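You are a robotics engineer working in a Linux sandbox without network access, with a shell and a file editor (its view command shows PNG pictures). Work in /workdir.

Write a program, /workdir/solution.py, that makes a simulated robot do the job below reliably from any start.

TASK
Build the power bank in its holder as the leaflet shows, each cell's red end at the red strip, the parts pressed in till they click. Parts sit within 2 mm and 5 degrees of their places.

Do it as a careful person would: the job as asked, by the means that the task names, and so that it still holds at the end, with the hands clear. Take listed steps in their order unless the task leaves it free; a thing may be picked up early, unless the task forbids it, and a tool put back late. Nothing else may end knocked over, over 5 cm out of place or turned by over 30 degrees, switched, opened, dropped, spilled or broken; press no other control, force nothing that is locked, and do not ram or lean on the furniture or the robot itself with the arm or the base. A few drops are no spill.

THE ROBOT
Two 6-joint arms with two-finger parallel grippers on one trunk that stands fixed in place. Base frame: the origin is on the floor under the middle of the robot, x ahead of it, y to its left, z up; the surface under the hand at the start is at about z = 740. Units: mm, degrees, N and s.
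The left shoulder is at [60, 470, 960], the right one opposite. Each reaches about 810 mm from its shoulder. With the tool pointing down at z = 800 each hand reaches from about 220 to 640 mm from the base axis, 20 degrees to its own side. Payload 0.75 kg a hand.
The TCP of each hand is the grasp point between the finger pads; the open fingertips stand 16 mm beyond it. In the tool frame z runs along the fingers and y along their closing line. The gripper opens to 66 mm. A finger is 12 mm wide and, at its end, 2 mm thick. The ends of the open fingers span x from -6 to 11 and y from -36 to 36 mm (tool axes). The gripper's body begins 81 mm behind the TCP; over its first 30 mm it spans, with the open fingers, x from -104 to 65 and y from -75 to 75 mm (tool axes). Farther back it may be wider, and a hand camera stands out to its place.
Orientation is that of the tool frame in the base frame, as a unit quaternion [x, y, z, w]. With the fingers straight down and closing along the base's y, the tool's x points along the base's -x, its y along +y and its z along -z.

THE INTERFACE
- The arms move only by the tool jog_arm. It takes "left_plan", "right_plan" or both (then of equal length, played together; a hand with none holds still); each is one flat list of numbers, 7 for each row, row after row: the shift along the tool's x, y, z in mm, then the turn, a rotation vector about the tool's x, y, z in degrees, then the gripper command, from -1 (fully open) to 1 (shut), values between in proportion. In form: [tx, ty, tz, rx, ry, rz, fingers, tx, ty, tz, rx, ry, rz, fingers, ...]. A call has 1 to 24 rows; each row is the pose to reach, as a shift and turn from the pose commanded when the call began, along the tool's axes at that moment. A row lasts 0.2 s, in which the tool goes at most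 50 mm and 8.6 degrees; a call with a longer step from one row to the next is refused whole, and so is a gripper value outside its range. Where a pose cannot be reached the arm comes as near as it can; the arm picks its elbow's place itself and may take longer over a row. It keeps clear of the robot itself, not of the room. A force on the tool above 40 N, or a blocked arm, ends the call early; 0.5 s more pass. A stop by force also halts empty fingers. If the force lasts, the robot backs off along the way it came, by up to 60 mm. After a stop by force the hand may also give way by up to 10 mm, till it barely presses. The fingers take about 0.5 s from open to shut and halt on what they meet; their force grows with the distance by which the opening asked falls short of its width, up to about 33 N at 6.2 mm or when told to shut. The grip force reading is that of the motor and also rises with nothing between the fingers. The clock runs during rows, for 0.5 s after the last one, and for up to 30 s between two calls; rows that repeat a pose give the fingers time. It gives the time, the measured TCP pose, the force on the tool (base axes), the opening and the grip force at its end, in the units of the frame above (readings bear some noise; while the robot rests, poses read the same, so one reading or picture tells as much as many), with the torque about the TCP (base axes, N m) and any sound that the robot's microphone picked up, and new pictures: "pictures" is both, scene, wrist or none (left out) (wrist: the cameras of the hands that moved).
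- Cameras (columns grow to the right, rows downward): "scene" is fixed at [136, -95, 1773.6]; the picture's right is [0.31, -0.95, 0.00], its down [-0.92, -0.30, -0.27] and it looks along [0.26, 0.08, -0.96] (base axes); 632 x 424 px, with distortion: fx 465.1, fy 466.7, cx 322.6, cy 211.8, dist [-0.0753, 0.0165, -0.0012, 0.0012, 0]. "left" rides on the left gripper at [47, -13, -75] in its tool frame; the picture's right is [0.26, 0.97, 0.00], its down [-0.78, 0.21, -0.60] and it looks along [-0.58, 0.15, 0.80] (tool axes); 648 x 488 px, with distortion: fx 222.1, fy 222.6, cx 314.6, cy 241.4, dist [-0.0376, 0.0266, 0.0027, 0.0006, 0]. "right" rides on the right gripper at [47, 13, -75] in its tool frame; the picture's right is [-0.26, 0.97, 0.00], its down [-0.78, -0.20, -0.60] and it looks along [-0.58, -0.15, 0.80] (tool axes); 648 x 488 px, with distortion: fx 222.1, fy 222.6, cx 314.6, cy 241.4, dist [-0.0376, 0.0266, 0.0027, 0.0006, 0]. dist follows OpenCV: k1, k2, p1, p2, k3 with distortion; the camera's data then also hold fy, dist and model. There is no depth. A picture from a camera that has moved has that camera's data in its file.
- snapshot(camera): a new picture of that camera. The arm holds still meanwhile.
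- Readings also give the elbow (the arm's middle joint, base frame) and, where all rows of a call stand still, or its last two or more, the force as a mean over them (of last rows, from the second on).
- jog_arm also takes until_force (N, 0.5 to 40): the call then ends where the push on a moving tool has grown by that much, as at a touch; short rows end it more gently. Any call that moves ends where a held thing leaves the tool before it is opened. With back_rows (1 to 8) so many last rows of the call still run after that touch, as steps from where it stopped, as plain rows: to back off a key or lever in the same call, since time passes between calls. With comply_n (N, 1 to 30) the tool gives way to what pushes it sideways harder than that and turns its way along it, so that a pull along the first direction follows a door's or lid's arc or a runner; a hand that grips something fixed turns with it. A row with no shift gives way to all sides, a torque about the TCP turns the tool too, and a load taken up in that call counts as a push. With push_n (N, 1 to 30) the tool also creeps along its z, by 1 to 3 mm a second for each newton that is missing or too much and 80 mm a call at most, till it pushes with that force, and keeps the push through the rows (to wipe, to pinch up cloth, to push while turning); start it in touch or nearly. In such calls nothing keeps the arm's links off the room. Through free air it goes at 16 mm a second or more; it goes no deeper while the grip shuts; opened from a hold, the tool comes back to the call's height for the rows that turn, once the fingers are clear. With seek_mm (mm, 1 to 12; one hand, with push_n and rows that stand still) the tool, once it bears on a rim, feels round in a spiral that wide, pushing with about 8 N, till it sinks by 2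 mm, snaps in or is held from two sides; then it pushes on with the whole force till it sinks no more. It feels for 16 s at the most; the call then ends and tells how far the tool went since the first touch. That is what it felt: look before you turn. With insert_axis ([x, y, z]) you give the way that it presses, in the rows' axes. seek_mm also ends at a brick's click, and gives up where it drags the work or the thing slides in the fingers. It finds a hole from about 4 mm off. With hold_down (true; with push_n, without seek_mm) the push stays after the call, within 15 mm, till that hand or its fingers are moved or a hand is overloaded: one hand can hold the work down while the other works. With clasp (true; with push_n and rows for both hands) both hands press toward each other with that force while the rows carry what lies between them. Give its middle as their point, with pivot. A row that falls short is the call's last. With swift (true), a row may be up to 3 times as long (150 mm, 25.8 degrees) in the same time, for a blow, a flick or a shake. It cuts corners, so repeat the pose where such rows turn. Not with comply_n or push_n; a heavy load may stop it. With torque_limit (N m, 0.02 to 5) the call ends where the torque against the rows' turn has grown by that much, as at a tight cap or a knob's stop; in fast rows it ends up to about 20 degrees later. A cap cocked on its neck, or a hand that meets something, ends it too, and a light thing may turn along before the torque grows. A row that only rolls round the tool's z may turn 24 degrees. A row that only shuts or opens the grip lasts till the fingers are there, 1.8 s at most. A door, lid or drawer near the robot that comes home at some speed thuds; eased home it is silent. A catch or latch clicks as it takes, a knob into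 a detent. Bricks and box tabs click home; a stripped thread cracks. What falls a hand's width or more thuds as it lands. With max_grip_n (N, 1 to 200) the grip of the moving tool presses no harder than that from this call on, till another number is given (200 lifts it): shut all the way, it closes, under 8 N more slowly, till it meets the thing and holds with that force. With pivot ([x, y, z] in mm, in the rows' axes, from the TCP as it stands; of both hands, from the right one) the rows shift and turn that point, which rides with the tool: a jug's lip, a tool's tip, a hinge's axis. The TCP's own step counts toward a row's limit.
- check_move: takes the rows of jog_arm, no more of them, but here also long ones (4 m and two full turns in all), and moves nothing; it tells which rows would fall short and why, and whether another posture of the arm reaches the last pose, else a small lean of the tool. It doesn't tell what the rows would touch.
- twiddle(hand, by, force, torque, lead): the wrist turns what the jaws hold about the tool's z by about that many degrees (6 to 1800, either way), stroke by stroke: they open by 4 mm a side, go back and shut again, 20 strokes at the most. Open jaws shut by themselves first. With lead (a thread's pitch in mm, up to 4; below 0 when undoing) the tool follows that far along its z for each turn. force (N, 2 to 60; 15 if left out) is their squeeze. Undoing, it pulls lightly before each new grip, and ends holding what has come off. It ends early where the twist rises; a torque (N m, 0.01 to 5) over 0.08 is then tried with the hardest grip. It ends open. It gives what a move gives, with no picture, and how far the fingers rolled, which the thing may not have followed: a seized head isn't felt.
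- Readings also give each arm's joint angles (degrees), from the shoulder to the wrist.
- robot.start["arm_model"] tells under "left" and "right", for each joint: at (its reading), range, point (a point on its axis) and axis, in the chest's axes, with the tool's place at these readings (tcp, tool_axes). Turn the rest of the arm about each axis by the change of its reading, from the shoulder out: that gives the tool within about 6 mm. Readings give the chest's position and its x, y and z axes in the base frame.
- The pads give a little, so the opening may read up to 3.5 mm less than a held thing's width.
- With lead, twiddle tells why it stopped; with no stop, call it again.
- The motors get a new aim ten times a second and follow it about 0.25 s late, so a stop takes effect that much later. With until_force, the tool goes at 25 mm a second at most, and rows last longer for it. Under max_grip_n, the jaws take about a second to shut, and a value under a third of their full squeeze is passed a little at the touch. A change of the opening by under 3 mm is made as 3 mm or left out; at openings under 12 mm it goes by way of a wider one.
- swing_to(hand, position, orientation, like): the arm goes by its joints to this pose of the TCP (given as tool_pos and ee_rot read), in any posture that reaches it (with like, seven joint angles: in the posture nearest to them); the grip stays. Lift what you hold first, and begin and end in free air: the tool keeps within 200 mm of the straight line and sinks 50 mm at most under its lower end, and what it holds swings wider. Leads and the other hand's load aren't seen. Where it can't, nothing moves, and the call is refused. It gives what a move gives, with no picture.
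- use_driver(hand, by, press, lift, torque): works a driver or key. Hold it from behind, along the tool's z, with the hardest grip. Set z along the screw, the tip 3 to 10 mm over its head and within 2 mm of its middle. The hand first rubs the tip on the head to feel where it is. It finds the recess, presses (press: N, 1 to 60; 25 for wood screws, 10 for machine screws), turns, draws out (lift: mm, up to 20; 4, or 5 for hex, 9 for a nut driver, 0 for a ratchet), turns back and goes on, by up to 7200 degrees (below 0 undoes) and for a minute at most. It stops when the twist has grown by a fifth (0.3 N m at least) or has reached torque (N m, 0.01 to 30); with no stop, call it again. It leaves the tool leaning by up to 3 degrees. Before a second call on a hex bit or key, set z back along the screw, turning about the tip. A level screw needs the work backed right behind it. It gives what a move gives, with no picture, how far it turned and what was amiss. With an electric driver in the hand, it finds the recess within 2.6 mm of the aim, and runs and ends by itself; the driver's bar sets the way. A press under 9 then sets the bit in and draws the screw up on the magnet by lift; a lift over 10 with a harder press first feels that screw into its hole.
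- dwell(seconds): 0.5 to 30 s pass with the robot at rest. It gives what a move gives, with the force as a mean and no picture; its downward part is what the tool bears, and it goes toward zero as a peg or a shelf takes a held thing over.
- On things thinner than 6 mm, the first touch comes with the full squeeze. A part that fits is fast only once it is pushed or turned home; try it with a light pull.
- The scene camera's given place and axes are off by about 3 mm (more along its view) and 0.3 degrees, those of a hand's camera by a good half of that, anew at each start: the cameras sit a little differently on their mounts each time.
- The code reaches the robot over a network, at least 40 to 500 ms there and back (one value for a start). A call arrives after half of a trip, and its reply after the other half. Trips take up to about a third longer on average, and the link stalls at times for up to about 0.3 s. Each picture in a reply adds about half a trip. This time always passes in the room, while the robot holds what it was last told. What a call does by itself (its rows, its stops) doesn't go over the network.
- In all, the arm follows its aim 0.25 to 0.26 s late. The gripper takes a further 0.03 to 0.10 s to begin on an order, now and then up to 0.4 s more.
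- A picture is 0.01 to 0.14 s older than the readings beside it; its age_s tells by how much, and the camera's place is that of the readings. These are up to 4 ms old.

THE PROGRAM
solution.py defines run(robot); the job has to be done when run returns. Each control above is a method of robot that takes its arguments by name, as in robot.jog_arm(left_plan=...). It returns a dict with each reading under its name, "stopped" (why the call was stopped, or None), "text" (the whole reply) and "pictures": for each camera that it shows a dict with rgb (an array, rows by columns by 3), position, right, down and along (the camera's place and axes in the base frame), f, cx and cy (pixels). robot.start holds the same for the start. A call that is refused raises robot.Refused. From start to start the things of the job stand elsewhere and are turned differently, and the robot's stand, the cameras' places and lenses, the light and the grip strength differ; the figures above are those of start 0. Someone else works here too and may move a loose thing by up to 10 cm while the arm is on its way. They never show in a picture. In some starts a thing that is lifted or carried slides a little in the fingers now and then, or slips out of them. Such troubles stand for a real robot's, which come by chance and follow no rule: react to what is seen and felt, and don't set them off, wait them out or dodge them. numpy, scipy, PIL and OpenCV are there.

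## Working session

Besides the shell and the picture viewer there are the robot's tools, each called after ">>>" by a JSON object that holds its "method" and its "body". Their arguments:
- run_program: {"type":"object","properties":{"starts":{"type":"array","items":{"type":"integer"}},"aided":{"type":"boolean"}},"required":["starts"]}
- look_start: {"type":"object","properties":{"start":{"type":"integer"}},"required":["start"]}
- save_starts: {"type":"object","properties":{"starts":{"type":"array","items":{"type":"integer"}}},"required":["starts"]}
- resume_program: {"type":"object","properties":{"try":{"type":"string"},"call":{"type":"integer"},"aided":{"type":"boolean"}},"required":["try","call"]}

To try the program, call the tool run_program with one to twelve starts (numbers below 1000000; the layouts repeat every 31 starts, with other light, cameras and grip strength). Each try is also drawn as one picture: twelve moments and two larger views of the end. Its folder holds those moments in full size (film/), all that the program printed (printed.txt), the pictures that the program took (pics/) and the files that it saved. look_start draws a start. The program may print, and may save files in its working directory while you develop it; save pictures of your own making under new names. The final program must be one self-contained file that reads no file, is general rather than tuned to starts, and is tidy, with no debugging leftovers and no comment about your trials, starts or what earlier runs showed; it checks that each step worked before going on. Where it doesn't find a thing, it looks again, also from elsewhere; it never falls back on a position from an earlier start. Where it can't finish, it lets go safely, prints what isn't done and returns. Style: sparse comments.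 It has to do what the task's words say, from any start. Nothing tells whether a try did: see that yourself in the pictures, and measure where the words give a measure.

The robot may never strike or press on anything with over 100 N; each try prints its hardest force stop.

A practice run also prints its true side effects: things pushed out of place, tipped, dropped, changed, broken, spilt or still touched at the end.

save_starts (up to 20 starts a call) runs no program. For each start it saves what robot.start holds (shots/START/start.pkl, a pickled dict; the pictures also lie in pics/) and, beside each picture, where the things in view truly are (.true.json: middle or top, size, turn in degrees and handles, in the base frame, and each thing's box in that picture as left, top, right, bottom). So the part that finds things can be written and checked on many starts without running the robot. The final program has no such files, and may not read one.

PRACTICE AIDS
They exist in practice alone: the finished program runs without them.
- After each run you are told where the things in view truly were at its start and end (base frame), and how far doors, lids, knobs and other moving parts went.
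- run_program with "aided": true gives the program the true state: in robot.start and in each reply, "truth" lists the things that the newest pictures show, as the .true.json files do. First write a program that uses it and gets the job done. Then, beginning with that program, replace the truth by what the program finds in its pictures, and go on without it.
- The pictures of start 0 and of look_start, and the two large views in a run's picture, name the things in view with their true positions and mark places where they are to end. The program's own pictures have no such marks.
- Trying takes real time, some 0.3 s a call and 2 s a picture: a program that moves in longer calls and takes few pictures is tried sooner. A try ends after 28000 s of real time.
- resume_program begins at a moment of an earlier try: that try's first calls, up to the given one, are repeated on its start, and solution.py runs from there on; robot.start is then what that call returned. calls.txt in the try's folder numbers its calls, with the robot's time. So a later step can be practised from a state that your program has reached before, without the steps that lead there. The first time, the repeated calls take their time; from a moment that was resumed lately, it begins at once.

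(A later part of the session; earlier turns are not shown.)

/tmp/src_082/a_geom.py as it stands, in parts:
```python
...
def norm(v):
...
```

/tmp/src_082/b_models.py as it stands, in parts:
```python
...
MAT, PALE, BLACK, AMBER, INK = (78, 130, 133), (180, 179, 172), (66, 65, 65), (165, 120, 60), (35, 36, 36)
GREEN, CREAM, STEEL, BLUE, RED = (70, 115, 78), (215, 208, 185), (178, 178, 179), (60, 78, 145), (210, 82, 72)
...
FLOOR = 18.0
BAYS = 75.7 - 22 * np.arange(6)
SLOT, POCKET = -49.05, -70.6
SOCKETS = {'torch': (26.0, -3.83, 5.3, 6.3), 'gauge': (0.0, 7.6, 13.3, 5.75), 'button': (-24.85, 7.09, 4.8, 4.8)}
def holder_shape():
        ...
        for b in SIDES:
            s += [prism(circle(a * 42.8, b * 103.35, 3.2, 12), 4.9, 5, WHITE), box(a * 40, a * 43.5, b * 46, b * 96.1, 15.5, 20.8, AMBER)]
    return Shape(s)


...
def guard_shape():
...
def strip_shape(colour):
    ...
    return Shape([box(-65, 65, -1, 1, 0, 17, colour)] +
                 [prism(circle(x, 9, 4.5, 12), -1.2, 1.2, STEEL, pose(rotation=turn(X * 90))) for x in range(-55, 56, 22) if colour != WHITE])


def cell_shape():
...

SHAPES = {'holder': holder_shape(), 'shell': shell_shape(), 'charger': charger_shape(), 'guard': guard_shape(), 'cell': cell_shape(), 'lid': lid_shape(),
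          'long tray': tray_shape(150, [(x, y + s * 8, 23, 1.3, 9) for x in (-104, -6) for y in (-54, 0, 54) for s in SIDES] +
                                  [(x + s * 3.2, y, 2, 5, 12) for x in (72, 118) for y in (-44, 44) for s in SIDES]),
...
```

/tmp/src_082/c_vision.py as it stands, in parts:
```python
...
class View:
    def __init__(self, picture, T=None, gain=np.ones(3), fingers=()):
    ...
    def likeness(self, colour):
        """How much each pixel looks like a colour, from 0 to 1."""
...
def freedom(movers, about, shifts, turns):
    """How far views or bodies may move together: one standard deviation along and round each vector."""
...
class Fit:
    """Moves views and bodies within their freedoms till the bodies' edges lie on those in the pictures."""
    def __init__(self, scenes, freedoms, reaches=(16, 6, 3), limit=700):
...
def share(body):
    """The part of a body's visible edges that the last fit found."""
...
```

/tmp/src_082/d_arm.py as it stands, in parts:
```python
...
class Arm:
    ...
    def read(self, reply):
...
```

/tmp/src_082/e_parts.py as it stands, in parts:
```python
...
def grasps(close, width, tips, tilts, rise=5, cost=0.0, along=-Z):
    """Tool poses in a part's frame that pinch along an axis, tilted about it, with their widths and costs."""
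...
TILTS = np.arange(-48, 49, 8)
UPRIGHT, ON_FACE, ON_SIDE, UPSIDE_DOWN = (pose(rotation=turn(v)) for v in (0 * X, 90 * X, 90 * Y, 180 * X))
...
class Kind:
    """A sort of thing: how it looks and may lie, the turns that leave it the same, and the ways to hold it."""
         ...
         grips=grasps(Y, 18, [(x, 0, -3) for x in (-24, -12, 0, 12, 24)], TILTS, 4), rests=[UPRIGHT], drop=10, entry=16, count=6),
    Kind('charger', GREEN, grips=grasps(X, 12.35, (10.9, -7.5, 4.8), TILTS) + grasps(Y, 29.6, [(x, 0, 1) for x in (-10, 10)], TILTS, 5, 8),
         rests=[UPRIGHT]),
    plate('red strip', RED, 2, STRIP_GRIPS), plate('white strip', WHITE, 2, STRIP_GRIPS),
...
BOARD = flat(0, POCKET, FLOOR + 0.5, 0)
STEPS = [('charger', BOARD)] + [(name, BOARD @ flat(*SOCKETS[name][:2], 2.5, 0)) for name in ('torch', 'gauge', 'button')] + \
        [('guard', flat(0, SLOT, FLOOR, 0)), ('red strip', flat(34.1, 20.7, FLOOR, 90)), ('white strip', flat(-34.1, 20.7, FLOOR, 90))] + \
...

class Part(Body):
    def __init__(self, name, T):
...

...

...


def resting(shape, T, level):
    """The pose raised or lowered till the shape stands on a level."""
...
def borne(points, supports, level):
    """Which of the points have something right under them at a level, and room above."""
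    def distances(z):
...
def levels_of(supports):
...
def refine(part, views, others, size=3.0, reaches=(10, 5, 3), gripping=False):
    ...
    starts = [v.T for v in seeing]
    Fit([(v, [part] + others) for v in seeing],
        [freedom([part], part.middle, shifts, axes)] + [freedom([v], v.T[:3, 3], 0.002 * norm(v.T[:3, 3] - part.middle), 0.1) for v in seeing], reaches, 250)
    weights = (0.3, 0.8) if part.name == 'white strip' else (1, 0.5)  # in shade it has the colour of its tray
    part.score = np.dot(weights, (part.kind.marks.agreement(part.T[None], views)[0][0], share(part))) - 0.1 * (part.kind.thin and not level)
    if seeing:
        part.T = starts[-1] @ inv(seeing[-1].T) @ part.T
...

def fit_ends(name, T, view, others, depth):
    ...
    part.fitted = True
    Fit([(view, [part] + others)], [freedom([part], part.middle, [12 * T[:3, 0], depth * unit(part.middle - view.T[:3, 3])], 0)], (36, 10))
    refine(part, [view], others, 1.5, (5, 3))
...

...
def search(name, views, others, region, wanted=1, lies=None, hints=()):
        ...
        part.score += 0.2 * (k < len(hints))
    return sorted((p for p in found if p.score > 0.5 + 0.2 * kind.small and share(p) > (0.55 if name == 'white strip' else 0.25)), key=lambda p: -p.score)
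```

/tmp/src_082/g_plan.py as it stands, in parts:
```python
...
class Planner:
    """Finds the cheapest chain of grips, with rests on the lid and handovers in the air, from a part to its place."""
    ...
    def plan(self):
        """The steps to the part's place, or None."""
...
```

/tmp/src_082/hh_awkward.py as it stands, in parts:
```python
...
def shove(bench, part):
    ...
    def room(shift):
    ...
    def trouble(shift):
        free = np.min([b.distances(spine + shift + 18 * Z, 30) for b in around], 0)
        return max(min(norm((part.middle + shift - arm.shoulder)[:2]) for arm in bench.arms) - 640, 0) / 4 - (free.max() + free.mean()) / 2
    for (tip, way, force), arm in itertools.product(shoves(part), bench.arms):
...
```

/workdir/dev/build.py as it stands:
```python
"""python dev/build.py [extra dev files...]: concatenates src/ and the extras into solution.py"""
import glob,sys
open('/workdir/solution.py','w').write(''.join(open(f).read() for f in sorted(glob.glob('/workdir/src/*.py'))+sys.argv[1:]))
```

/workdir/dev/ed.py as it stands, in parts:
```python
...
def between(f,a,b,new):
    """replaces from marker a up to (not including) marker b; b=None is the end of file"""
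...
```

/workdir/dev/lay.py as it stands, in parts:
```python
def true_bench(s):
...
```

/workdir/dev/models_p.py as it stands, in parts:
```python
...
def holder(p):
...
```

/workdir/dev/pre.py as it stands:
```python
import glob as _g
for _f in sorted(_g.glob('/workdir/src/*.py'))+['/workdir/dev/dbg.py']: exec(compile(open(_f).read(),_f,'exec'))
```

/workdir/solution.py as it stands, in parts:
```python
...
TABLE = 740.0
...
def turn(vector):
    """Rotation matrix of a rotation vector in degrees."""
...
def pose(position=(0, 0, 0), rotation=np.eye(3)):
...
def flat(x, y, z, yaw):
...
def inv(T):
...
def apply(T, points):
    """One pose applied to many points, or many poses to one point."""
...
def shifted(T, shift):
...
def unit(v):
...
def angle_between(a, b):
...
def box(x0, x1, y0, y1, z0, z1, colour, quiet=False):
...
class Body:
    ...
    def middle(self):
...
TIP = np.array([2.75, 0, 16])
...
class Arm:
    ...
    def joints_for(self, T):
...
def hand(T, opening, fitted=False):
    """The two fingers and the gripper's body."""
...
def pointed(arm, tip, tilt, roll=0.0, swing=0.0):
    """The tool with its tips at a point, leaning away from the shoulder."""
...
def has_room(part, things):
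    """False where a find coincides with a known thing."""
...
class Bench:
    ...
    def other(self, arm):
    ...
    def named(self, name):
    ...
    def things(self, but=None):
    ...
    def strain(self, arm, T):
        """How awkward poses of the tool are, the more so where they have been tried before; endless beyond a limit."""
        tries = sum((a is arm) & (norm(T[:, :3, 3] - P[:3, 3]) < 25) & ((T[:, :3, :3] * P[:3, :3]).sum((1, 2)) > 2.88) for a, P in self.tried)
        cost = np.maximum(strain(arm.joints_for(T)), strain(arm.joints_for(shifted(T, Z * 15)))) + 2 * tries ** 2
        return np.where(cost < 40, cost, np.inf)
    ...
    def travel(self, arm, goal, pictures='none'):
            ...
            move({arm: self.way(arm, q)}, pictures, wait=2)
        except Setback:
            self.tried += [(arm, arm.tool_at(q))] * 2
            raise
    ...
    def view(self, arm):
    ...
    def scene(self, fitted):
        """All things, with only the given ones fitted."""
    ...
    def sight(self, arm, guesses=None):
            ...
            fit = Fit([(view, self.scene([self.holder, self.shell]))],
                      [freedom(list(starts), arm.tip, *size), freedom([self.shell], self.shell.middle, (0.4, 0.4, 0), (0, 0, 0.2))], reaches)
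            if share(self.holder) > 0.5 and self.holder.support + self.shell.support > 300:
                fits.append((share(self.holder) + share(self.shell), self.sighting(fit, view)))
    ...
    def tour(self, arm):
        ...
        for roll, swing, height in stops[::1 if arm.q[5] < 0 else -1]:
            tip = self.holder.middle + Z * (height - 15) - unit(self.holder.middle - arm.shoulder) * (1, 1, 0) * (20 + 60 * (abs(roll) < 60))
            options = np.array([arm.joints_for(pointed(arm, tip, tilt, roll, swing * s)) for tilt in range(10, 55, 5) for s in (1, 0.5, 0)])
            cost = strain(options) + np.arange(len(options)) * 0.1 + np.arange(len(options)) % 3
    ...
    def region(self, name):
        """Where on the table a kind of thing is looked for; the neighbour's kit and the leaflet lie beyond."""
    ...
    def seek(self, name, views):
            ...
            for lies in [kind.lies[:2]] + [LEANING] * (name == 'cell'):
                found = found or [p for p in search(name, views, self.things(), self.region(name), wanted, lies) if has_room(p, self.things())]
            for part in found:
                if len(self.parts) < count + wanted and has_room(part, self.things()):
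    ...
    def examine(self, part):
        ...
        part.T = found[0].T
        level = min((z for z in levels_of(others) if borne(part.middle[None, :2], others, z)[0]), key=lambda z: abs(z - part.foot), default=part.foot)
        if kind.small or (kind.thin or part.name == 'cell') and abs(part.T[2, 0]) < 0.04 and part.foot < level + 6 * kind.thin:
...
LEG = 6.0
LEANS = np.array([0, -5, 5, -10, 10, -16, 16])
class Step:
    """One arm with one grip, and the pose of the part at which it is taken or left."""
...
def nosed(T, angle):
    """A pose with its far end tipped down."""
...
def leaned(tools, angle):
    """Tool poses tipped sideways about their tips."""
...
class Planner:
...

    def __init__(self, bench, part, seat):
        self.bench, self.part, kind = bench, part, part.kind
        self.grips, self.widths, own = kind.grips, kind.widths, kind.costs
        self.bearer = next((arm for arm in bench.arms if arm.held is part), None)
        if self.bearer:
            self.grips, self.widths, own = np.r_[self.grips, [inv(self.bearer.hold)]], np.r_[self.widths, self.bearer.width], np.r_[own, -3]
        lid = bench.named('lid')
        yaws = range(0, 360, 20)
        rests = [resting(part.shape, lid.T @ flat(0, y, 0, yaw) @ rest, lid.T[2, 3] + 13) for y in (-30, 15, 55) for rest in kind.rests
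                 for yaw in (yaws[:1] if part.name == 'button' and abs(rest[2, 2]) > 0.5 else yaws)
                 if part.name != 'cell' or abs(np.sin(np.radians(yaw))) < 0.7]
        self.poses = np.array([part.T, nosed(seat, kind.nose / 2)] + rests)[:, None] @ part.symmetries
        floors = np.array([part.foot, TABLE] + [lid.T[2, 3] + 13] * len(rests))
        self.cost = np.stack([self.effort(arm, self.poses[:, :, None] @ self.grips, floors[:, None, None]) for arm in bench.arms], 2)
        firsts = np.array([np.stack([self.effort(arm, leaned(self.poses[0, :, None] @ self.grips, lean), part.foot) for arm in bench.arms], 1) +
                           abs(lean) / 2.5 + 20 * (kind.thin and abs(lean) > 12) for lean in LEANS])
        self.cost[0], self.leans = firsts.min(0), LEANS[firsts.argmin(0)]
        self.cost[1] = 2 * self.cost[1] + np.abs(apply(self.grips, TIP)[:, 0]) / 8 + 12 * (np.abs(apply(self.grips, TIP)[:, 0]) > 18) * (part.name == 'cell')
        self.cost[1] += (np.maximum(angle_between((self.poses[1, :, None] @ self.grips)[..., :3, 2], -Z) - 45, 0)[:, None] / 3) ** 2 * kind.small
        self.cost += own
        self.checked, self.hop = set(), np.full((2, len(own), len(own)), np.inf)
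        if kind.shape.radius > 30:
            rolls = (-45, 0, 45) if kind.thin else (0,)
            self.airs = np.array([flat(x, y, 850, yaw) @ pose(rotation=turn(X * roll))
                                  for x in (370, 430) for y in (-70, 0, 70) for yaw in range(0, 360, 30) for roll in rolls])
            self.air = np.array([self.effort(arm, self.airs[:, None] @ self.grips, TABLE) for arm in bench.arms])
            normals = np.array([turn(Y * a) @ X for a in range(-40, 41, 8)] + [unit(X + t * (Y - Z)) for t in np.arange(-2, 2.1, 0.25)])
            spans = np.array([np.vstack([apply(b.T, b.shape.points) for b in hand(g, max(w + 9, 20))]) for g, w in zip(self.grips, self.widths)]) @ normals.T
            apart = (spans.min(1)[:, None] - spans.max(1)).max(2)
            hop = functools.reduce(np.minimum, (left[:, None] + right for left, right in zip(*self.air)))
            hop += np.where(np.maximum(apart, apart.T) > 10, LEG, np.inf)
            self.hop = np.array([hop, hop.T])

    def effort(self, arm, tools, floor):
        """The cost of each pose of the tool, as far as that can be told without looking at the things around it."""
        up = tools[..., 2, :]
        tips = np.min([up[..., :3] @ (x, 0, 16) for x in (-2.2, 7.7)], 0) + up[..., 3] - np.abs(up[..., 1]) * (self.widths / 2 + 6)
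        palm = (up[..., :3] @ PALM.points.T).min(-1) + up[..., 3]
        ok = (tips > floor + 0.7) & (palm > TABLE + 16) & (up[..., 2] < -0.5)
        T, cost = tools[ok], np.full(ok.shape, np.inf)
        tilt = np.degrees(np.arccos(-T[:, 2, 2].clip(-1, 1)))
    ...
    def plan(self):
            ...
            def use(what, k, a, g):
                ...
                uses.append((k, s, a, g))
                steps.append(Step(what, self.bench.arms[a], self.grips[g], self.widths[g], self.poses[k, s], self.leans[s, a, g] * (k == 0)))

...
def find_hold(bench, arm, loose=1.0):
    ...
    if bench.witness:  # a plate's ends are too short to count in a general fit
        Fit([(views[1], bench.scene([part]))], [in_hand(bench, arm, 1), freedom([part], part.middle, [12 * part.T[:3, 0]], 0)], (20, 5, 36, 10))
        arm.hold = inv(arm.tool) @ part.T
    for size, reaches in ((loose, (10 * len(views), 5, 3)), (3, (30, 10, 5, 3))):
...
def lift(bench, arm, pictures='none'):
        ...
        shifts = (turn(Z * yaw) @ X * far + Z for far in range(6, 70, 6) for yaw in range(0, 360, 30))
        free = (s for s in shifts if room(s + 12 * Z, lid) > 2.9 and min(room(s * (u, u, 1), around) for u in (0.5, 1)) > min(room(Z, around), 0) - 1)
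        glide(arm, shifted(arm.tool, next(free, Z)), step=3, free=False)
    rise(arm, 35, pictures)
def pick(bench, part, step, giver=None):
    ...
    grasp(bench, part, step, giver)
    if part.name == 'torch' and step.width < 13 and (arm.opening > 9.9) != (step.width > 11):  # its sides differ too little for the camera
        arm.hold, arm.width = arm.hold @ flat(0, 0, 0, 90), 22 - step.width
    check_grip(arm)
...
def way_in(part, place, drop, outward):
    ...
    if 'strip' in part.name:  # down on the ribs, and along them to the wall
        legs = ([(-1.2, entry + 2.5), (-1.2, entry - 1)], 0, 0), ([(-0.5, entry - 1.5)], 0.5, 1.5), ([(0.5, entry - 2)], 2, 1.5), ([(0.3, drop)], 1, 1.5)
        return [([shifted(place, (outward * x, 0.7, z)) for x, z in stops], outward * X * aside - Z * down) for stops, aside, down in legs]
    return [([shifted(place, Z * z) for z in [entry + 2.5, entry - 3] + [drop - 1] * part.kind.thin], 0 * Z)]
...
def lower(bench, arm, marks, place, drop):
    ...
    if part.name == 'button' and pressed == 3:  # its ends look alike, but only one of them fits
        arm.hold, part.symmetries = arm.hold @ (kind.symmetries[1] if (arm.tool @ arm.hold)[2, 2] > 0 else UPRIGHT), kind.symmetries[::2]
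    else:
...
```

```bash
cd /workdir && cat > /tmp/lay5.py <<'EOF'
exec(open('/workdir/dev/pre.py').read()); exec(open('/workdir/dev/lay.py').read())
import hashlib
for s in (8,24):
    b=true_bench(s)
    for name,place in STEPS[:9]:
        p=min([p for p in b.parts if p.name==name and not p.seated],key=lambda p:norm(p.middle-b.holder.middle))
        P=Planner(b,p,b.shell.T@place); c=P.cost.copy(); st=P.plan()
        print(s,name,[x.what for x in st] if st else None,'%.4f %.4f'%(c[np.isfinite(c)].sum(),P.hop[np.isfinite(P.hop)].sum()),hashlib.md5(np.array([x.T@x.grip for x in st or []]).round(3).tobytes()).hexdigest()[:6])
        p.T=b.shell.T@place; p.seated=True
EOF
python dev/build.py; python /tmp/lay5.py > /tmp/before.txt; sed -n 44,58p src/c_vision.py; sed -n 284,292p src/c_vision.py; sed -n 312,322p src/c_vision.py; cat /tmp/before.txt | head -20
```

```text
            grey = np.exp(-0.5 * (vivid / 0.16) ** 2)
            if colour == MIRROR:
                like = 1 - np.maximum(self.likeness(YELLOW), self.likeness(MINT))
            elif colour == INK:
                like = np.clip((own_light + 1.07 - light) * 2.5, 0, 1)
            elif colour == WHITE:
                pale, reach = self.likeness(PALE), (int(60 * self.f[0] / (self.T[2, 3] - TABLE)) + 3,) * 2
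                lighter, warmer = (tone - (cv2.blur(pale * tone, reach) + 0.1 * usual) / (cv2.blur(pale, reach) + 0.1)
                                   for tone, usual in zip((light, b), tones(PALE)[::2]))
                bare = cv2.resize(cv2.erode(np.uint8(self.depths > 1e4), np.ones((3, 3))), tuple(self.size))
                like = grey * np.clip(np.where(bare, (light - own_light + 1) * 1.5, 9 * np.maximum(lighter, 0) + 14 * warmer * (1 - self.likeness(INK)) - 0.25), 0, 1)
            elif own_vivid < 0.2:
                like = grey * np.exp(-0.5 * ((light - own_light) / 0.4) ** 2)
            else:
                off = np.arctan2(b * own_a - a * own_b, a * own_a + b * own_b)
        areas = [norm(np.cross(c[:, 1] - c[:, 0], c[:, 2] - c[:, 0])) for c in corners]
        density = 6000 / sum(a.sum() for a in areas)
        for s, c, area in zip(shape.solids, corners, areas):
            i = rng.choice(len(c), int(area.sum() * density), p=area / area.sum())
            points, normals = (rng.dirichlet(np.ones(3), len(i))[..., None] * c[i]).sum(1), s.hull.equations[i, :3]
            rows.append(np.c_[points, normals, np.full(len(i), self.colours.index(s.colour))][shape.distances(points + 0.03 * normals) > 0])
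        rows = rng.permutation(np.vstack(rows))
        shares = np.bincount(rows[:, 6].astype(int)) ** 0.6
        rows = np.vstack([rows[rows[:, 6] == k][:int(count * part / shares.sum() + 0.5)] for k, part in enumerate(shares)])
                at = view.pixels(c[..., :2] / np.maximum(c[..., 2:], 1))
                x, y = (np.clip(at[..., k] + 0.5, 0, int(view.size[k]) - 3).astype(int) for k in range(2))
                free = view.inside(at) & (c[..., 2] < view.depths[y // 4, x // 4] + group @ (4, 4, 25))
                eye = -(M[i, None, :3, 3] @ M[i, :3, :3])[:, 0]
                facing = np.maximum(eye @ self.normals.T - (self.points[:count] * self.normals).sum(1) - 0.22 * norm(eye)[:, None], 0)
                outline = (eye @ self.ring[:, 3:6].T > 0) != (eye @ self.ring[:, 6:].T > 0)
                weight = np.hstack([w / (w.sum(1, keepdims=True) + 1e-6) for w in (facing, outline)]) * free * view.f[0] / norm(eye)[:, None]
                hits[i] += (weight * like[colour, y, x]) @ group
                shown[i] += weight @ group
        main, other, around = ((hits + (0, 0.014, 0.05)) / (shown + (0.12, 0.02, 0.1))).T
        return main * (0.6 + 0.5 * other) - around, shown[:, :2].sum(1)
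8 charger ['pick', 'seat'] 48977.8702 592.1776 314d90
8 torch ['pick', 'rest', 'pick', 'rest', 'pick', 'seat'] 79329.2166 0.0000 5aec7b
8 gauge ['pick', 'rest', 'pick', 'rest', 'pick', 'seat'] 44899.1696 0.0000 bdcb5c
8 button ['pick', 'rest', 'pick', 'seat'] 86872.7562 0.0000 d7c7de
8 guard ['pick', 'seat'] 2103.8235 70777.0616 42f76b
8 red strip ['pick', 'seat'] 4485.8697 441395.7507 870c4d
8 white strip ['pick', 'seat'] 5881.5146 441395.7507 cb3c50
8 cell ['pick', 'rest', 'pick', 'seat'] 100305.1001 7298.1857 ab0776
8 cell ['pick', 'rest', 'pick', 'seat'] 100785.9625 7298.1857 349727
24 charger ['pick', 'seat'] 33670.2925 592.1776 dfd0f7
24 torch ['pick', 'rest', 'pick', 'seat'] 46863.6049 0.0000 b5af33
24 gauge ['pick', 'rest', 'pick', 'seat'] 23993.1252 0.0000 1f3f52
24 button ['pick', 'rest', 'pick', 'seat'] 52916.6521 0.0000 63e9f0
24 guard ['pick', 'seat'] 2512.7658 70777.0616 518364
24 red strip ['pick', 'seat'] 4796.1334 441395.7507 276bb1
24 white strip ['pick', 'seat'] 4868.2034 441395.7507 d39dbd
24 cell None 60664.2699 7298.1857 d41d8c
24 cell ['pick', 'seat'] 60733.4218 7298.1857 a47170
```

```bash
cd /workdir && ./e <<'EOF'
K='src/hh_awkward.py'; B='src/b_models.py'; C='src/c_vision.py'; E='src/e_parts.py'
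between(G,"    def __init__(self, bench, part, seat):","    def effort(self, arm, tools, floor):",'''    def __init__(self, bench, part, seat):
        self.bench, self.part, kind = bench, part, part.kind
        self.grips, self.widths, own = kind.grips, kind.widths, kind.costs
        self.bearer = next((arm for arm in bench.arms if arm.held is part), None)
        if self.bearer:
            self.grips, self.widths = np.r_[self.grips, [inv(self.bearer.hold)]], np.r_[self.widths, self.bearer.width]
            own = np.r_[own, -3]
        lid, yaws = bench.named('lid'), range(0, 360, 20)
        rests = [resting(part.shape, lid.T @ flat(0, y, 0, yaw) @ rest, lid.T[2, 3] + 13) for y in (-30, 15, 55) for rest in kind.rests
                 for yaw in (yaws[:1] if part.name == 'button' and abs(rest[2, 2]) > 0.5 else yaws)
                 if part.name != 'cell' or abs(np.sin(np.radians(yaw))) < 0.7]
        self.poses = np.array([part.T, nosed(seat, kind.nose / 2)] + rests)[:, None] @ part.symmetries
        tools = self.poses[:, :, None] @ self.grips
        floors = np.array([part.foot, TABLE] + [lid.T[2, 3] + 13] * len(rests))
        self.cost = np.stack([self.effort(arm, tools, floors[:, None, None]) for arm in bench.arms], 2)  # by pose, symmetry, arm and grip
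        firsts = np.array([np.stack([self.effort(arm, leaned(tools[0], lean), part.foot) for arm in bench.arms], 1) +
                           abs(lean) / 2.5 + 20 * (kind.thin and abs(lean) > 12) for lean in LEANS])
        self.cost[0], self.leans = firsts.min(0), LEANS[firsts.argmin(0)]
        off_middle, too_flat = np.abs(apply(self.grips, TIP)[:, 0]), np.maximum(angle_between(tools[1, ..., :3, 2], -Z) - 45, 0)
        self.cost[1] = 2 * self.cost[1] + off_middle / 8 + 12 * (off_middle > 18) * (part.name == 'cell')
        self.cost[1] += (too_flat[:, None] / 3) ** 2 * kind.small
        self.cost += own
        self.checked, self.hop = set(), np.full((2, len(own), len(own)), np.inf)
        if kind.shape.radius > 30:
            self.weigh_handovers()

    def weigh_handovers(self):
        """Finds the cost of passing the part from each grip of one hand to each grip of the other."""
        rolls = (-45, 0, 45) if self.part.kind.thin else (0,)
        self.airs = np.array([flat(x, y, 850, yaw) @ pose(rotation=turn(X * roll))
                              for x in (370, 430) for y in (-70, 0, 70) for yaw in range(0, 360, 30) for roll in rolls])
        self.air = np.array([self.effort(arm, self.airs[:, None] @ self.grips, TABLE) for arm in self.bench.arms])
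        normals = np.array([turn(Y * a) @ X for a in range(-40, 41, 8)] + [unit(X + t * (Y - Z)) for t in np.arange(-2, 2.1, 0.25)])
        hands = [hand(grip, max(width + 9, 20)) for grip, width in zip(self.grips, self.widths)]
        spans = np.array([np.vstack([apply(b.T, b.shape.points) for b in bodies]) for bodies in hands]) @ normals.T
        apart = (spans.min(1)[:, None] - spans.max(1)).max(2)
        hop = functools.reduce(np.minimum, (left[:, None] + right for left, right in zip(*self.air)))
        hop += np.where(np.maximum(apart, apart.T) > 10, LEG, np.inf)
        self.hop = np.array([hop, hop.T])

''')
sub(G,'''                steps.append(Step(what, self.bench.arms[a], self.grips[g], self.widths[g], self.poses[k, s], self.leans[s, a, g] * (k == 0)))''',
'''                lean = self.leans[s, a, g] * (k == 0)
                steps.append(Step(what, self.bench.arms[a], self.grips[g], self.widths[g], self.poses[k, s], lean))''')
sub(B,"WHITE), box(a * 40, a * 43.5, b * 46,","WHITE),\n                  box(a * 40, a * 43.5, b * 46,")
sub(B,"pose(rotation=turn(X * 90))) for x in range(-55, 56, 22) if colour","pose(rotation=turn(X * 90)))\n                  for x in range(-55, 56, 22) if colour")
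sub(B,"'guard': guard_shape(), 'cell': cell_shape(),","'guard': guard_shape(),\n          'cell': cell_shape(),")
sub(C,'''                like = grey * np.clip(np.where(bare, (light - own_light + 1) * 1.5, 9 * np.maximum(lighter, 0) + 14 * warmer * (1 - self.likeness(INK)) - 0.25), 0, 1)''',
'''                against_pale = 9 * np.maximum(lighter, 0) + 14 * warmer * (1 - self.likeness(INK)) - 0.25
                like = grey * np.clip(np.where(bare, (light - own_light + 1) * 1.5, against_pale), 0, 1)''')
sub(C,'''            rows.append(np.c_[points, normals, np.full(len(i), self.colours.index(s.colour))][shape.distances(points + 0.03 * normals) > 0])''',
'''            outside = shape.distances(points + 0.03 * normals) > 0
            rows.append(np.c_[points, normals, np.full(len(i), self.colours.index(s.colour))][outside])''')
sub(C,'''for w in (facing, outline)]) * free * view.f[0] / norm(eye)[:, None]''','''for w in (facing, outline)])
                weight = weight * free * view.f[0] / norm(eye)[:, None]''')
sub(E,'''    Kind('charger', GREEN, grips=grasps(X, 12.35, (10.9, -7.5, 4.8), TILTS) + grasps(Y, 29.6, [(x, 0, 1) for x in (-10, 10)], TILTS, 5, 8),
         rests=[UPRIGHT]),''','''    Kind('charger', GREEN, rests=[UPRIGHT],
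         grips=grasps(X, 12.35, (10.9, -7.5, 4.8), TILTS) + grasps(Y, 29.6, [(x, 0, 1) for x in (-10, 10)], TILTS, 5, 8)),''')
between(E,"STEPS = [('charger', BOARD)]","class Part(Body):",'''STEPS = [('charger', BOARD),
         *((name, BOARD @ flat(*SOCKETS[name][:2], 2.5, 0)) for name in ('torch', 'gauge', 'button')),
         ('guard', flat(0, SLOT, FLOOR, 0)),
         ('red strip', flat(34.1, 20.7, FLOOR, 90)),
         ('white strip', flat(-34.1, 20.7, FLOOR, 90)),
         *(('cell', flat(0, y, FLOOR + 9, 0)) for y in BAYS[::-1]),
         ('lid', flat(0, 0, 25.9, 0))]


''')
sub(E,'''    Fit([(v, [part] + others) for v in seeing],
        [freedom([part], part.middle, shifts, axes)] + [freedom([v], v.T[:3, 3], 0.002 * norm(v.T[:3, 3] - part.middle), 0.1) for v in seeing], reaches, 250)
''','''    freedoms = [freedom([v], v.T[:3, 3], 0.002 * norm(v.T[:3, 3] - part.middle), 0.1) for v in seeing]
    Fit([(v, [part] + others) for v in seeing], [freedom([part], part.middle, shifts, axes)] + freedoms, reaches, 250)
''')
sub(E,'''share(part))) - 0.1 * (part.kind.thin and not level)''','''share(part)))
    part.score -= 0.1 * (part.kind.thin and not level)''')
sub(E,'''    Fit([(view, [part] + others)], [freedom([part], part.middle, [12 * T[:3, 0], depth * unit(part.middle - view.T[:3, 3])], 0)], (36, 10))''',
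'''    slides = [12 * T[:3, 0], depth * unit(part.middle - view.T[:3, 3])]
    Fit([(view, [part] + others)], [freedom([part], part.middle, slides, 0)], (36, 10))''')
sub(E,'''    return sorted((p for p in found if p.score > 0.5 + 0.2 * kind.small and share(p) > (0.55 if name == 'white strip' else 0.25)), key=lambda p: -p.score)''',
'''    found = [p for p in found if p.score > 0.5 + 0.2 * kind.small and share(p) > (0.55 if name == 'white strip' else 0.25)]
    return sorted(found, key=lambda p: -p.score)''')
sub(F,".sum((1, 2)) > 2.88) for a, P in self.tried)",".sum((1, 2)) > 2.88)\n                    for a, P in self.tried)")
sub(F,"[freedom(list(starts), arm.tip, *size), freedom([self.shell],","[freedom(list(starts), arm.tip, *size),\n                       freedom([self.shell],")
sub(F,'''            tip = self.holder.middle + Z * (height - 15) - unit(self.holder.middle - arm.shoulder) * (1, 1, 0) * (20 + 60 * (abs(roll) < 60))
            options = np.array([arm.joints_for(pointed(arm, tip, tilt, roll, swing * s)) for tilt in range(10, 55, 5) for s in (1, 0.5, 0)])''',
'''            outward = unit(self.holder.middle - arm.shoulder) * (1, 1, 0)
            tip = self.holder.middle + Z * (height - 15) - outward * (20 + 60 * (abs(roll) < 60))
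            options = np.array([arm.joints_for(pointed(arm, tip, tilt, roll, swing * s))
                                for tilt in range(10, 55, 5) for s in (1, 0.5, 0)])''')
sub(F,"self.region(name), wanted, lies) if has_room(p, self.things())]","self.region(name), wanted, lies)\n                                  if has_room(p, self.things())]")
sub(F,'''        level = min((z for z in levels_of(others) if borne(part.middle[None, :2], others, z)[0]), key=lambda z: abs(z - part.foot), default=part.foot)''',
'''        levels = [z for z in levels_of(others) if borne(part.middle[None, :2], others, z)[0]]
        level = min(levels, key=lambda z: abs(z - part.foot), default=part.foot)''')
sub(H,'''        Fit([(views[1], bench.scene([part]))], [in_hand(bench, arm, 1), freedom(''','''        Fit([(views[1], bench.scene([part]))],
            [in_hand(bench, arm, 1), freedom(''')
sub(H,"if room(s + 12 * Z, lid) > 2.9 and min(room","if room(s + 12 * Z, lid) > 2.9 and\n                min(room")
sub(H,'''(step.width > 11):  # its sides differ too little for the camera
        arm.hold, arm.width = arm.hold @ flat(0, 0, 0, 90), 22 - step.width''','''(step.width > 11):
        arm.hold, arm.width = arm.hold @ flat(0, 0, 0, 90), 22 - step.width  # its sides differ too little for the camera''')
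sub(H,'''        legs = ([(-1.2, entry + 2.5), (-1.2, entry - 1)], 0, 0), ([(-0.5, entry - 1.5)], 0.5, 1.5), ([(0.5, entry - 2)], 2, 1.5), ([(0.3, drop)], 1, 1.5)
        return [([shifted(place, (outward * x, 0.7, z)) for x, z in stops], outward * X * aside - Z * down) for stops, aside, down in legs]''',
'''        legs = [([(-1.2, entry + 2.5), (-1.2, entry - 1)], 0, 0), ([(-0.5, entry - 1.5)], 0.5, 1.5),
                ([(0.5, entry - 2)], 2, 1.5), ([(0.3, drop)], 1, 1.5)]
        return [([shifted(place, (outward * x, 0.7, z)) for x, z in stops], outward * X * aside - Z * down)
                for stops, aside, down in legs]''')
sub(H,'''        arm.hold, part.symmetries = arm.hold @ (kind.symmetries[1] if (arm.tool @ arm.hold)[2, 2] > 0 else UPRIGHT), kind.symmetries[::2]''',
'''        arm.hold = arm.hold @ (kind.symmetries[1] if (arm.tool @ arm.hold)[2, 2] > 0 else UPRIGHT)
        part.symmetries = kind.symmetries[::2]''')
sub(K,'''        return max(min(norm((part.middle + shift - arm.shoulder)[:2]) for arm in bench.arms) - 640, 0) / 4 - (free.max() + free.mean()) / 2''',
'''        far = min(norm((part.middle + shift - arm.shoulder)[:2]) for arm in bench.arms)
        return max(far - 640, 0) / 4 - (free.max() + free.mean()) / 2''')
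sub(J,'''        except Setback:
            amiss = True''','''        except (Setback, ValueError):  # the latter where a fit has nothing to go by
            amiss = True''')
EOF
python dev/build.py; python /tmp/lay5.py > /tmp/after.txt; diff /tmp/before.txt /tmp/after.txt && echo same; awk 'length>140 {print FILENAME":"FNR": "$0}' src/*.py; wc solution.py; python -c "import solution; print(len(solution.STEPS))"
```

```text
same
  2450  16816 126099 solution.py
14
```

```bash
cd /workdir && cp solution.py /tmp/final_a.py && md5sum solution.py
```

```text
326100c053a4778d28ede9d5a1b3acfd  solution.py
```

>>> {"method": "run_program", "body": {"starts": [1009,1010,1011,1012,1013,1014]}}

```text
start 1009: the program ran to its end; ended at 1321 s after 566 calls; force stops 0; side effects: none; picture: runs/083_start1009/film.png
truly, at the start (base frame, mm): red contact strip middle [590.0, 246.0, 754.0], turned -87.0 degrees; white contact strip middle [544.0, 244.0, 754.0], turned -87.0 degrees; protection board middle [526.0, -188.0, 754.0], turned -92.0 degrees; round cell middle [279.0, 391.0, 749.0], turned -79.0 degrees; round cell middle [368.0, 283.0, 757.0], turned 160.0 degrees; round cell middle [289.0, 185.0, 749.0], turned -3.0 degrees; round cell middle [450.0, 341.0, 753.0], turned -53.0 degrees; round cell middle [465.0, 241.0, 755.0], turned -87.0 degrees; round cell middle [515.0, 175.0, 755.0], turned -1.0 degrees; charger board middle [496.0, -270.0, 759.0], turned -96.0 degrees; charge gauge middle [588.0, -174.0, 745.0], turned -12.0 degrees; power button middle [609.0, -221.0, 744.0], turned -112.0 degrees; torch module middle [634.0, -314.0, 745.0], turned 10.0 degrees; upper shell middle [322.0, 17.0, 767.0], turned -107.0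 degrees; parts board middle [453.0, -221.0, 747.0], turned -92.0 degrees; lower shell middle [485.0, 15.0, 762.0], turned -90.0 degrees
truly, at the end (base frame, mm): upper shell middle [485.0, 15.0, 773.0], turned -90.0 degrees; thumb nut middle [400.0, 445.0, 758.0], turned -90.0 degrees; thumb nut middle [400.0, 495.0, 758.0], turned -90.0 degrees; thumb nut middle [400.0, 395.0, 758.0], turned -90.0 degrees; thumb nut middle [400.0, 545.0, 758.0], turned -90.0 degrees; rubber cushion middle [448.0, 445.0, 755.0], turned -90.0 degrees; rubber cushion middle [448.0, 495.0, 755.0], turned -90.0 degrees; stop peg middle [492.0, 445.0, 760.0], turned -90.0 degrees; stop peg middle [492.0, 495.0, 760.0], turned -90.0 degrees; rubber cushion middle [448.0, 395.0, 755.0], turned -90.0 degrees; rubber cushion middle [448.0, 545.0, 755.0], turned -90.0 degrees; stop peg middle [492.0, 395.0, 760.0], turned -90.0 degrees; stop peg middle [492.0, 545.0, 760.0], turned -90.0 degrees; parts board middle [490.0, 470.0, 748.0], turned -90.0 degrees; cross bar middle [535.0, 470.0, 759.0], turned 0.0 degrees; cross bar middle [579.0, 470.0, 759.0], turned 0.0 degrees
The power bank is built.

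start 1010: the program ran to its end; ended at 686 s after 215 calls; force stops 0; side effects: none; picture: runs/083_start1010/film.png
truly, at the start (base frame, mm): red contact strip middle [638.0, 94.0, 754.0], turned -90.0 degrees; white contact strip middle [592.0, 95.0, 754.0], turned -90.0 degrees; protection board middle [655.0, -312.0, 754.0], turned -81.0 degrees; round cell middle [320.0, 115.0, 749.0], turned 60.0 degrees; round cell middle [321.0, 66.0, 749.0], turned 133.0 degrees; round cell middle [326.0, -8.0, 749.0], turned -88.0 degrees; round cell middle [510.0, 209.0, 749.0], turned -94.0 degrees; round cell middle [454.0, 107.0, 755.0], turned 17.0 degrees; round cell middle [447.0, 38.0, 755.0], turned -178.0 degrees; charger board middle [641.0, -398.0, 759.0], turned -85.0 degrees; charge gauge middle [572.0, -5.0, 748.0], turned -29.0 degrees; power button middle [395.0, -323.0, 744.0], turned 109.0 degrees; torch module middle [627.0, -89.0, 745.0], turned -177.0 degrees; upper shell middle [388.0, -146.0, 767.0], turned -71.0 degrees; lower shell middle [535.0, -135.0, 762.0], turned -90.0 degrees; thumb nut middle [450.0, 245.0, 758.0], turned -90.0 degrees
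truly, at the end (base frame, mm): red contact strip middle [638.0, 95.0, 754.0], turned -90.0 degrees; white contact strip middle [592.0, 95.0, 754.0], turned -90.0 degrees; protection board middle [655.0, -312.0, 754.0], turned -81.0 degrees; round cell middle [320.0, 115.0, 749.0], turned 60.0 degrees; round cell middle [321.0, 66.0, 749.0], turned 133.0 degrees; round cell middle [326.0, -8.0, 749.0], turned -88.0 degrees; round cell middle [510.0, 209.0, 749.0], turned -94.0 degrees; round cell middle [454.0, 107.0, 755.0], turned 17.0 degrees; round cell middle [447.0, 38.0, 755.0], turned -178.0 degrees; charger board middle [535.0, -207.0, 762.0], turned -90.0 degrees; charge gauge middle [655.0, -28.0, 745.0], turned 94.0 degrees; power button middle [395.0, -323.0, 744.0], turned 109.0 degrees; torch module middle [561.0, -211.0, 767.0], turned 90.0 degrees; upper shell middle [388.0, -146.0, 767.0], turned -71.0 degrees; thumb nut middle [450.0, 395.0, 758.0], turned -90.0 degrees; thumb nut middle [450.0, 345.0, 758.0], turned -90.0 degrees
Stopped, since there is no way to take the gauge to its place.
Not put in: gauge, button, guard, red strip, white strip, cell, cell, cell, cell, cell, cell, lid.

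start 1011: the program ran to its end; ended at 1662 s after 738 calls; force stops 0; side effects: none; picture: runs/083_start1011/film.png
truly, at the start (base frame, mm): red contact strip middle [628.0, 200.0, 754.0], turned -90.0 degrees; white contact strip middle [582.0, 200.0, 754.0], turned -90.0 degrees; protection board middle [575.0, -238.0, 754.0], turned -101.0 degrees; round cell middle [319.0, 236.0, 749.0], turned 88.0 degrees; round cell middle [290.0, 102.0, 749.0], turned 46.0 degrees; round cell middle [478.0, 79.0, 749.0], turned 108.0 degrees; round cell middle [510.0, 305.0, 749.0], turned 102.0 degrees; round cell middle [503.0, 200.0, 755.0], turned -90.0 degrees; round cell middle [503.0, 146.0, 755.0], turned 90.0 degrees; charger board middle [532.0, -314.0, 759.0], turned -105.0 degrees; charge gauge middle [624.0, -18.0, 745.0], turned 68.0 degrees; power button middle [604.0, -180.0, 744.0], turned 73.0 degrees; torch module middle [474.0, -81.0, 745.0], turned -107.0 degrees; upper shell middle [370.0, -13.0, 767.0], turned -82.0 degrees; thumb nut middle [450.0, 345.0, 758.0], turned -90.0 degrees; parts board middle [510.0, 200.0, 746.0], turned -90.0 degrees
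truly, at the end (base frame, mm): upper shell middle [535.0, -35.0, 773.0], turned -90.0 degrees; thumb nut middle [450.0, 445.0, 758.0], turned -90.0 degrees; thumb nut middle [450.0, 495.0, 758.0], turned -90.0 degrees; thumb nut middle [450.0, 395.0, 758.0], turned -90.0 degrees; rubber cushion middle [498.0, 445.0, 755.0], turned -90.0 degrees; rubber cushion middle [498.0, 495.0, 755.0], turned -90.0 degrees; thumb nut middle [450.0, 345.0, 758.0], turned -90.0 degrees; rubber cushion middle [498.0, 395.0, 755.0], turned -90.0 degrees; stop peg middle [542.0, 445.0, 760.0], turned -90.0 degrees; stop peg middle [542.0, 495.0, 760.0], turned -90.0 degrees; stop peg middle [542.0, 395.0, 760.0], turned -90.0 degrees; rubber cushion middle [498.0, 345.0, 755.0], turned -90.0 degrees; parts board middle [540.0, 420.0, 748.0], turned -90.0 degrees; stop peg middle [542.0, 345.0, 760.0], turned -90.0 degrees; cross bar middle [585.0, 420.0, 759.0], turned 0.0 degrees; clamp base middle [525.0, 645.0, 770.0], turned -90.0 degrees
The power bank is built.

start 1012: the program ran to its end; ended at 1523 s after 660 calls; force stops 0; side effects: none; picture: runs/083_start1012/film.png
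truly, at the start (base frame, mm): red contact strip middle [578.0, 250.0, 754.0], turned -90.0 degrees; white contact strip middle [532.0, 250.0, 754.0], turned -90.0 degrees; protection board middle [539.0, -190.0, 754.0], turned -90.0 degrees; round cell middle [332.0, 435.0, 749.0], turned -113.0 degrees; round cell middle [355.0, 250.0, 755.0], turned 90.0 degrees; round cell middle [259.0, 271.0, 749.0], turned 177.0 degrees; round cell middle [453.0, 304.0, 755.0], turned -90.0 degrees; round cell middle [453.0, 250.0, 755.0], turned -90.0 degrees; round cell middle [397.0, 158.0, 754.0], turned -178.0 degrees; charger board middle [512.0, -273.0, 759.0], turned -94.0 degrees; charge gauge middle [595.0, 28.0, 745.0], turned 111.0 degrees; power button middle [569.0, -90.0, 744.0], turned 102.0 degrees; torch module middle [300.0, -193.0, 745.0], turned 146.0 degrees; upper shell middle [328.0, 31.0, 767.0], turned -108.0 degrees; lower shell middle [485.0, 15.0, 762.0], turned -90.0 degrees; parts board middle [467.0, -225.0, 747.0], turned -90.0 degrees
truly, at the end (base frame, mm): upper shell middle [485.0, 15.0, 773.0], turned -90.0 degrees; thumb nut middle [400.0, 495.0, 758.0], turned -90.0 degrees; thumb nut middle [400.0, 445.0, 758.0], turned -90.0 degrees; thumb nut middle [400.0, 545.0, 758.0], turned -90.0 degrees; rubber cushion middle [448.0, 495.0, 755.0], turned -90.0 degrees; rubber cushion middle [448.0, 445.0, 755.0], turned -90.0 degrees; thumb nut middle [400.0, 395.0, 758.0], turned -90.0 degrees; stop peg middle [492.0, 495.0, 760.0], turned -90.0 degrees; stop peg middle [492.0, 445.0, 760.0], turned -90.0 degrees; rubber cushion middle [448.0, 545.0, 755.0], turned -90.0 degrees; rubber cushion middle [448.0, 395.0, 755.0], turned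 -90.0 degrees; stop peg middle [492.0, 545.0, 760.0], turned -90.0 degrees; stop peg middle [492.0, 395.0, 760.0], turned -90.0 degrees; parts board middle [490.0, 470.0, 748.0], turned -90.0 degrees; cross bar middle [535.0, 470.0, 759.0], turned 0.0 degrees; cross bar middle [579.0, 470.0, 759.0], turned 0.0 degrees
The power bank is built.

start 1013: the program ran to its end; ended at 1681 s after 696 calls; force stops 0; side effects: none; picture: runs/083_start1013/film.png
truly, at the start (base frame, mm): red contact strip middle [650.0, 201.0, 754.0], turned -91.0 degrees; white contact strip middle [604.0, 202.0, 754.0], turned -91.0 degrees; protection board middle [505.0, -217.0, 754.0], turned -81.0 degrees; round cell middle [401.0, 288.0, 755.0], turned 105.0 degrees; round cell middle [340.0, 202.0, 749.0], turned 173.0 degrees; round cell middle [319.0, 17.0, 749.0], turned 175.0 degrees; round cell middle [526.0, 258.0, 755.0], turned -91.0 degrees; round cell middle [535.0, 143.0, 757.0], turned 71.0 degrees; round cell middle [464.0, 67.0, 749.0], turned -6.0 degrees; charger board middle [492.0, -303.0, 759.0], turned -85.0 degrees; charge gauge middle [600.0, -268.0, 745.0], turned 138.0 degrees; power button middle [625.0, 34.0, 744.0], turned -172.0 degrees; torch module middle [660.0, -144.0, 745.0], turned 8.0 degrees; upper shell middle [391.0, -42.0, 767.0], turned -86.0 degrees; thumb nut middle [450.0, 345.0, 758.0], turned -90.0 degrees; rubber cushion middle [498.0, 345.0, 755.0], turned -90.0 degrees
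truly, at the end (base frame, mm): upper shell middle [535.0, -35.0, 773.0], turned -90.0 degrees; thumb nut middle [450.0, 445.0, 758.0], turned -90.0 degrees; thumb nut middle [450.0, 495.0, 758.0], turned -90.0 degrees; thumb nut middle [450.0, 395.0, 758.0], turned -90.0 degrees; rubber cushion middle [498.0, 445.0, 755.0], turned -90.0 degrees; rubber cushion middle [498.0, 495.0, 755.0], turned -90.0 degrees; thumb nut middle [450.0, 345.0, 758.0], turned -90.0 degrees; rubber cushion middle [498.0, 395.0, 755.0], turned -90.0 degrees; stop peg middle [542.0, 445.0, 760.0], turned -90.0 degrees; stop peg middle [542.0, 495.0, 760.0], turned -90.0 degrees; stop peg middle [542.0, 395.0, 760.0], turned -90.0 degrees; rubber cushion middle [498.0, 345.0, 755.0], turned -90.0 degrees; parts board middle [540.0, 420.0, 748.0], turned -90.0 degrees; stop peg middle [542.0, 345.0, 760.0], turned -90.0 degrees; cross bar middle [585.0, 420.0, 759.0], turned 0.0 degrees; clamp base middle [525.0, 645.0, 770.0], turned -90.0 degrees
The power bank is built.

start 1014: the program ran to its end; ended at 1431 s after 638 calls; force stops 0; side effects: none; picture: runs/083_start1014/film.png
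truly, at the start (base frame, mm): red contact strip middle [628.0, 250.0, 754.0], turned -90.0 degrees; white contact strip middle [582.0, 250.0, 754.0], turned -90.0 degrees; protection board middle [633.0, -205.0, 754.0], turned -93.0 degrees; round cell middle [405.0, 304.0, 755.0], turned -90.0 degrees; round cell middle [342.0, 243.0, 753.0], turned 119.0 degrees; round cell middle [309.0, 198.0, 749.0], turned 127.0 degrees; round cell middle [503.0, 304.0, 755.0], turned -90.0 degrees; round cell middle [489.0, 215.0, 755.0], turned -82.0 degrees; round cell middle [453.0, 79.0, 749.0], turned 180.0 degrees; charger board middle [602.0, -286.0, 759.0], turned -97.0 degrees; charge gauge middle [362.0, -268.0, 745.0], turned 128.0 degrees; power button middle [408.0, 94.0, 744.0], turned -18.0 degrees; torch module middle [493.0, -171.0, 751.0], turned -130.0 degrees; upper shell middle [369.0, -72.0, 767.0], turned -111.0 degrees; lower shell middle [535.0, 15.0, 762.0], turned -90.0 degrees; parts board middle [559.0, -236.0, 747.0], turned -93.0 degrees
truly, at the end (base frame, mm): upper shell middle [535.0, 15.0, 773.0], turned -90.0 degrees; thumb nut middle [450.0, 395.0, 758.0], turned -90.0 degrees; parts board middle [540.0, 470.0, 748.0], turned -90.0 degrees; parts board middle [510.0, 250.0, 746.0], turned -90.0 degrees; clamp base middle [525.0, 695.0, 770.0], turned -90.0 degrees; parts board middle [560.0, -236.0, 747.0], turned -93.0 degrees
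The power bank is built.
```

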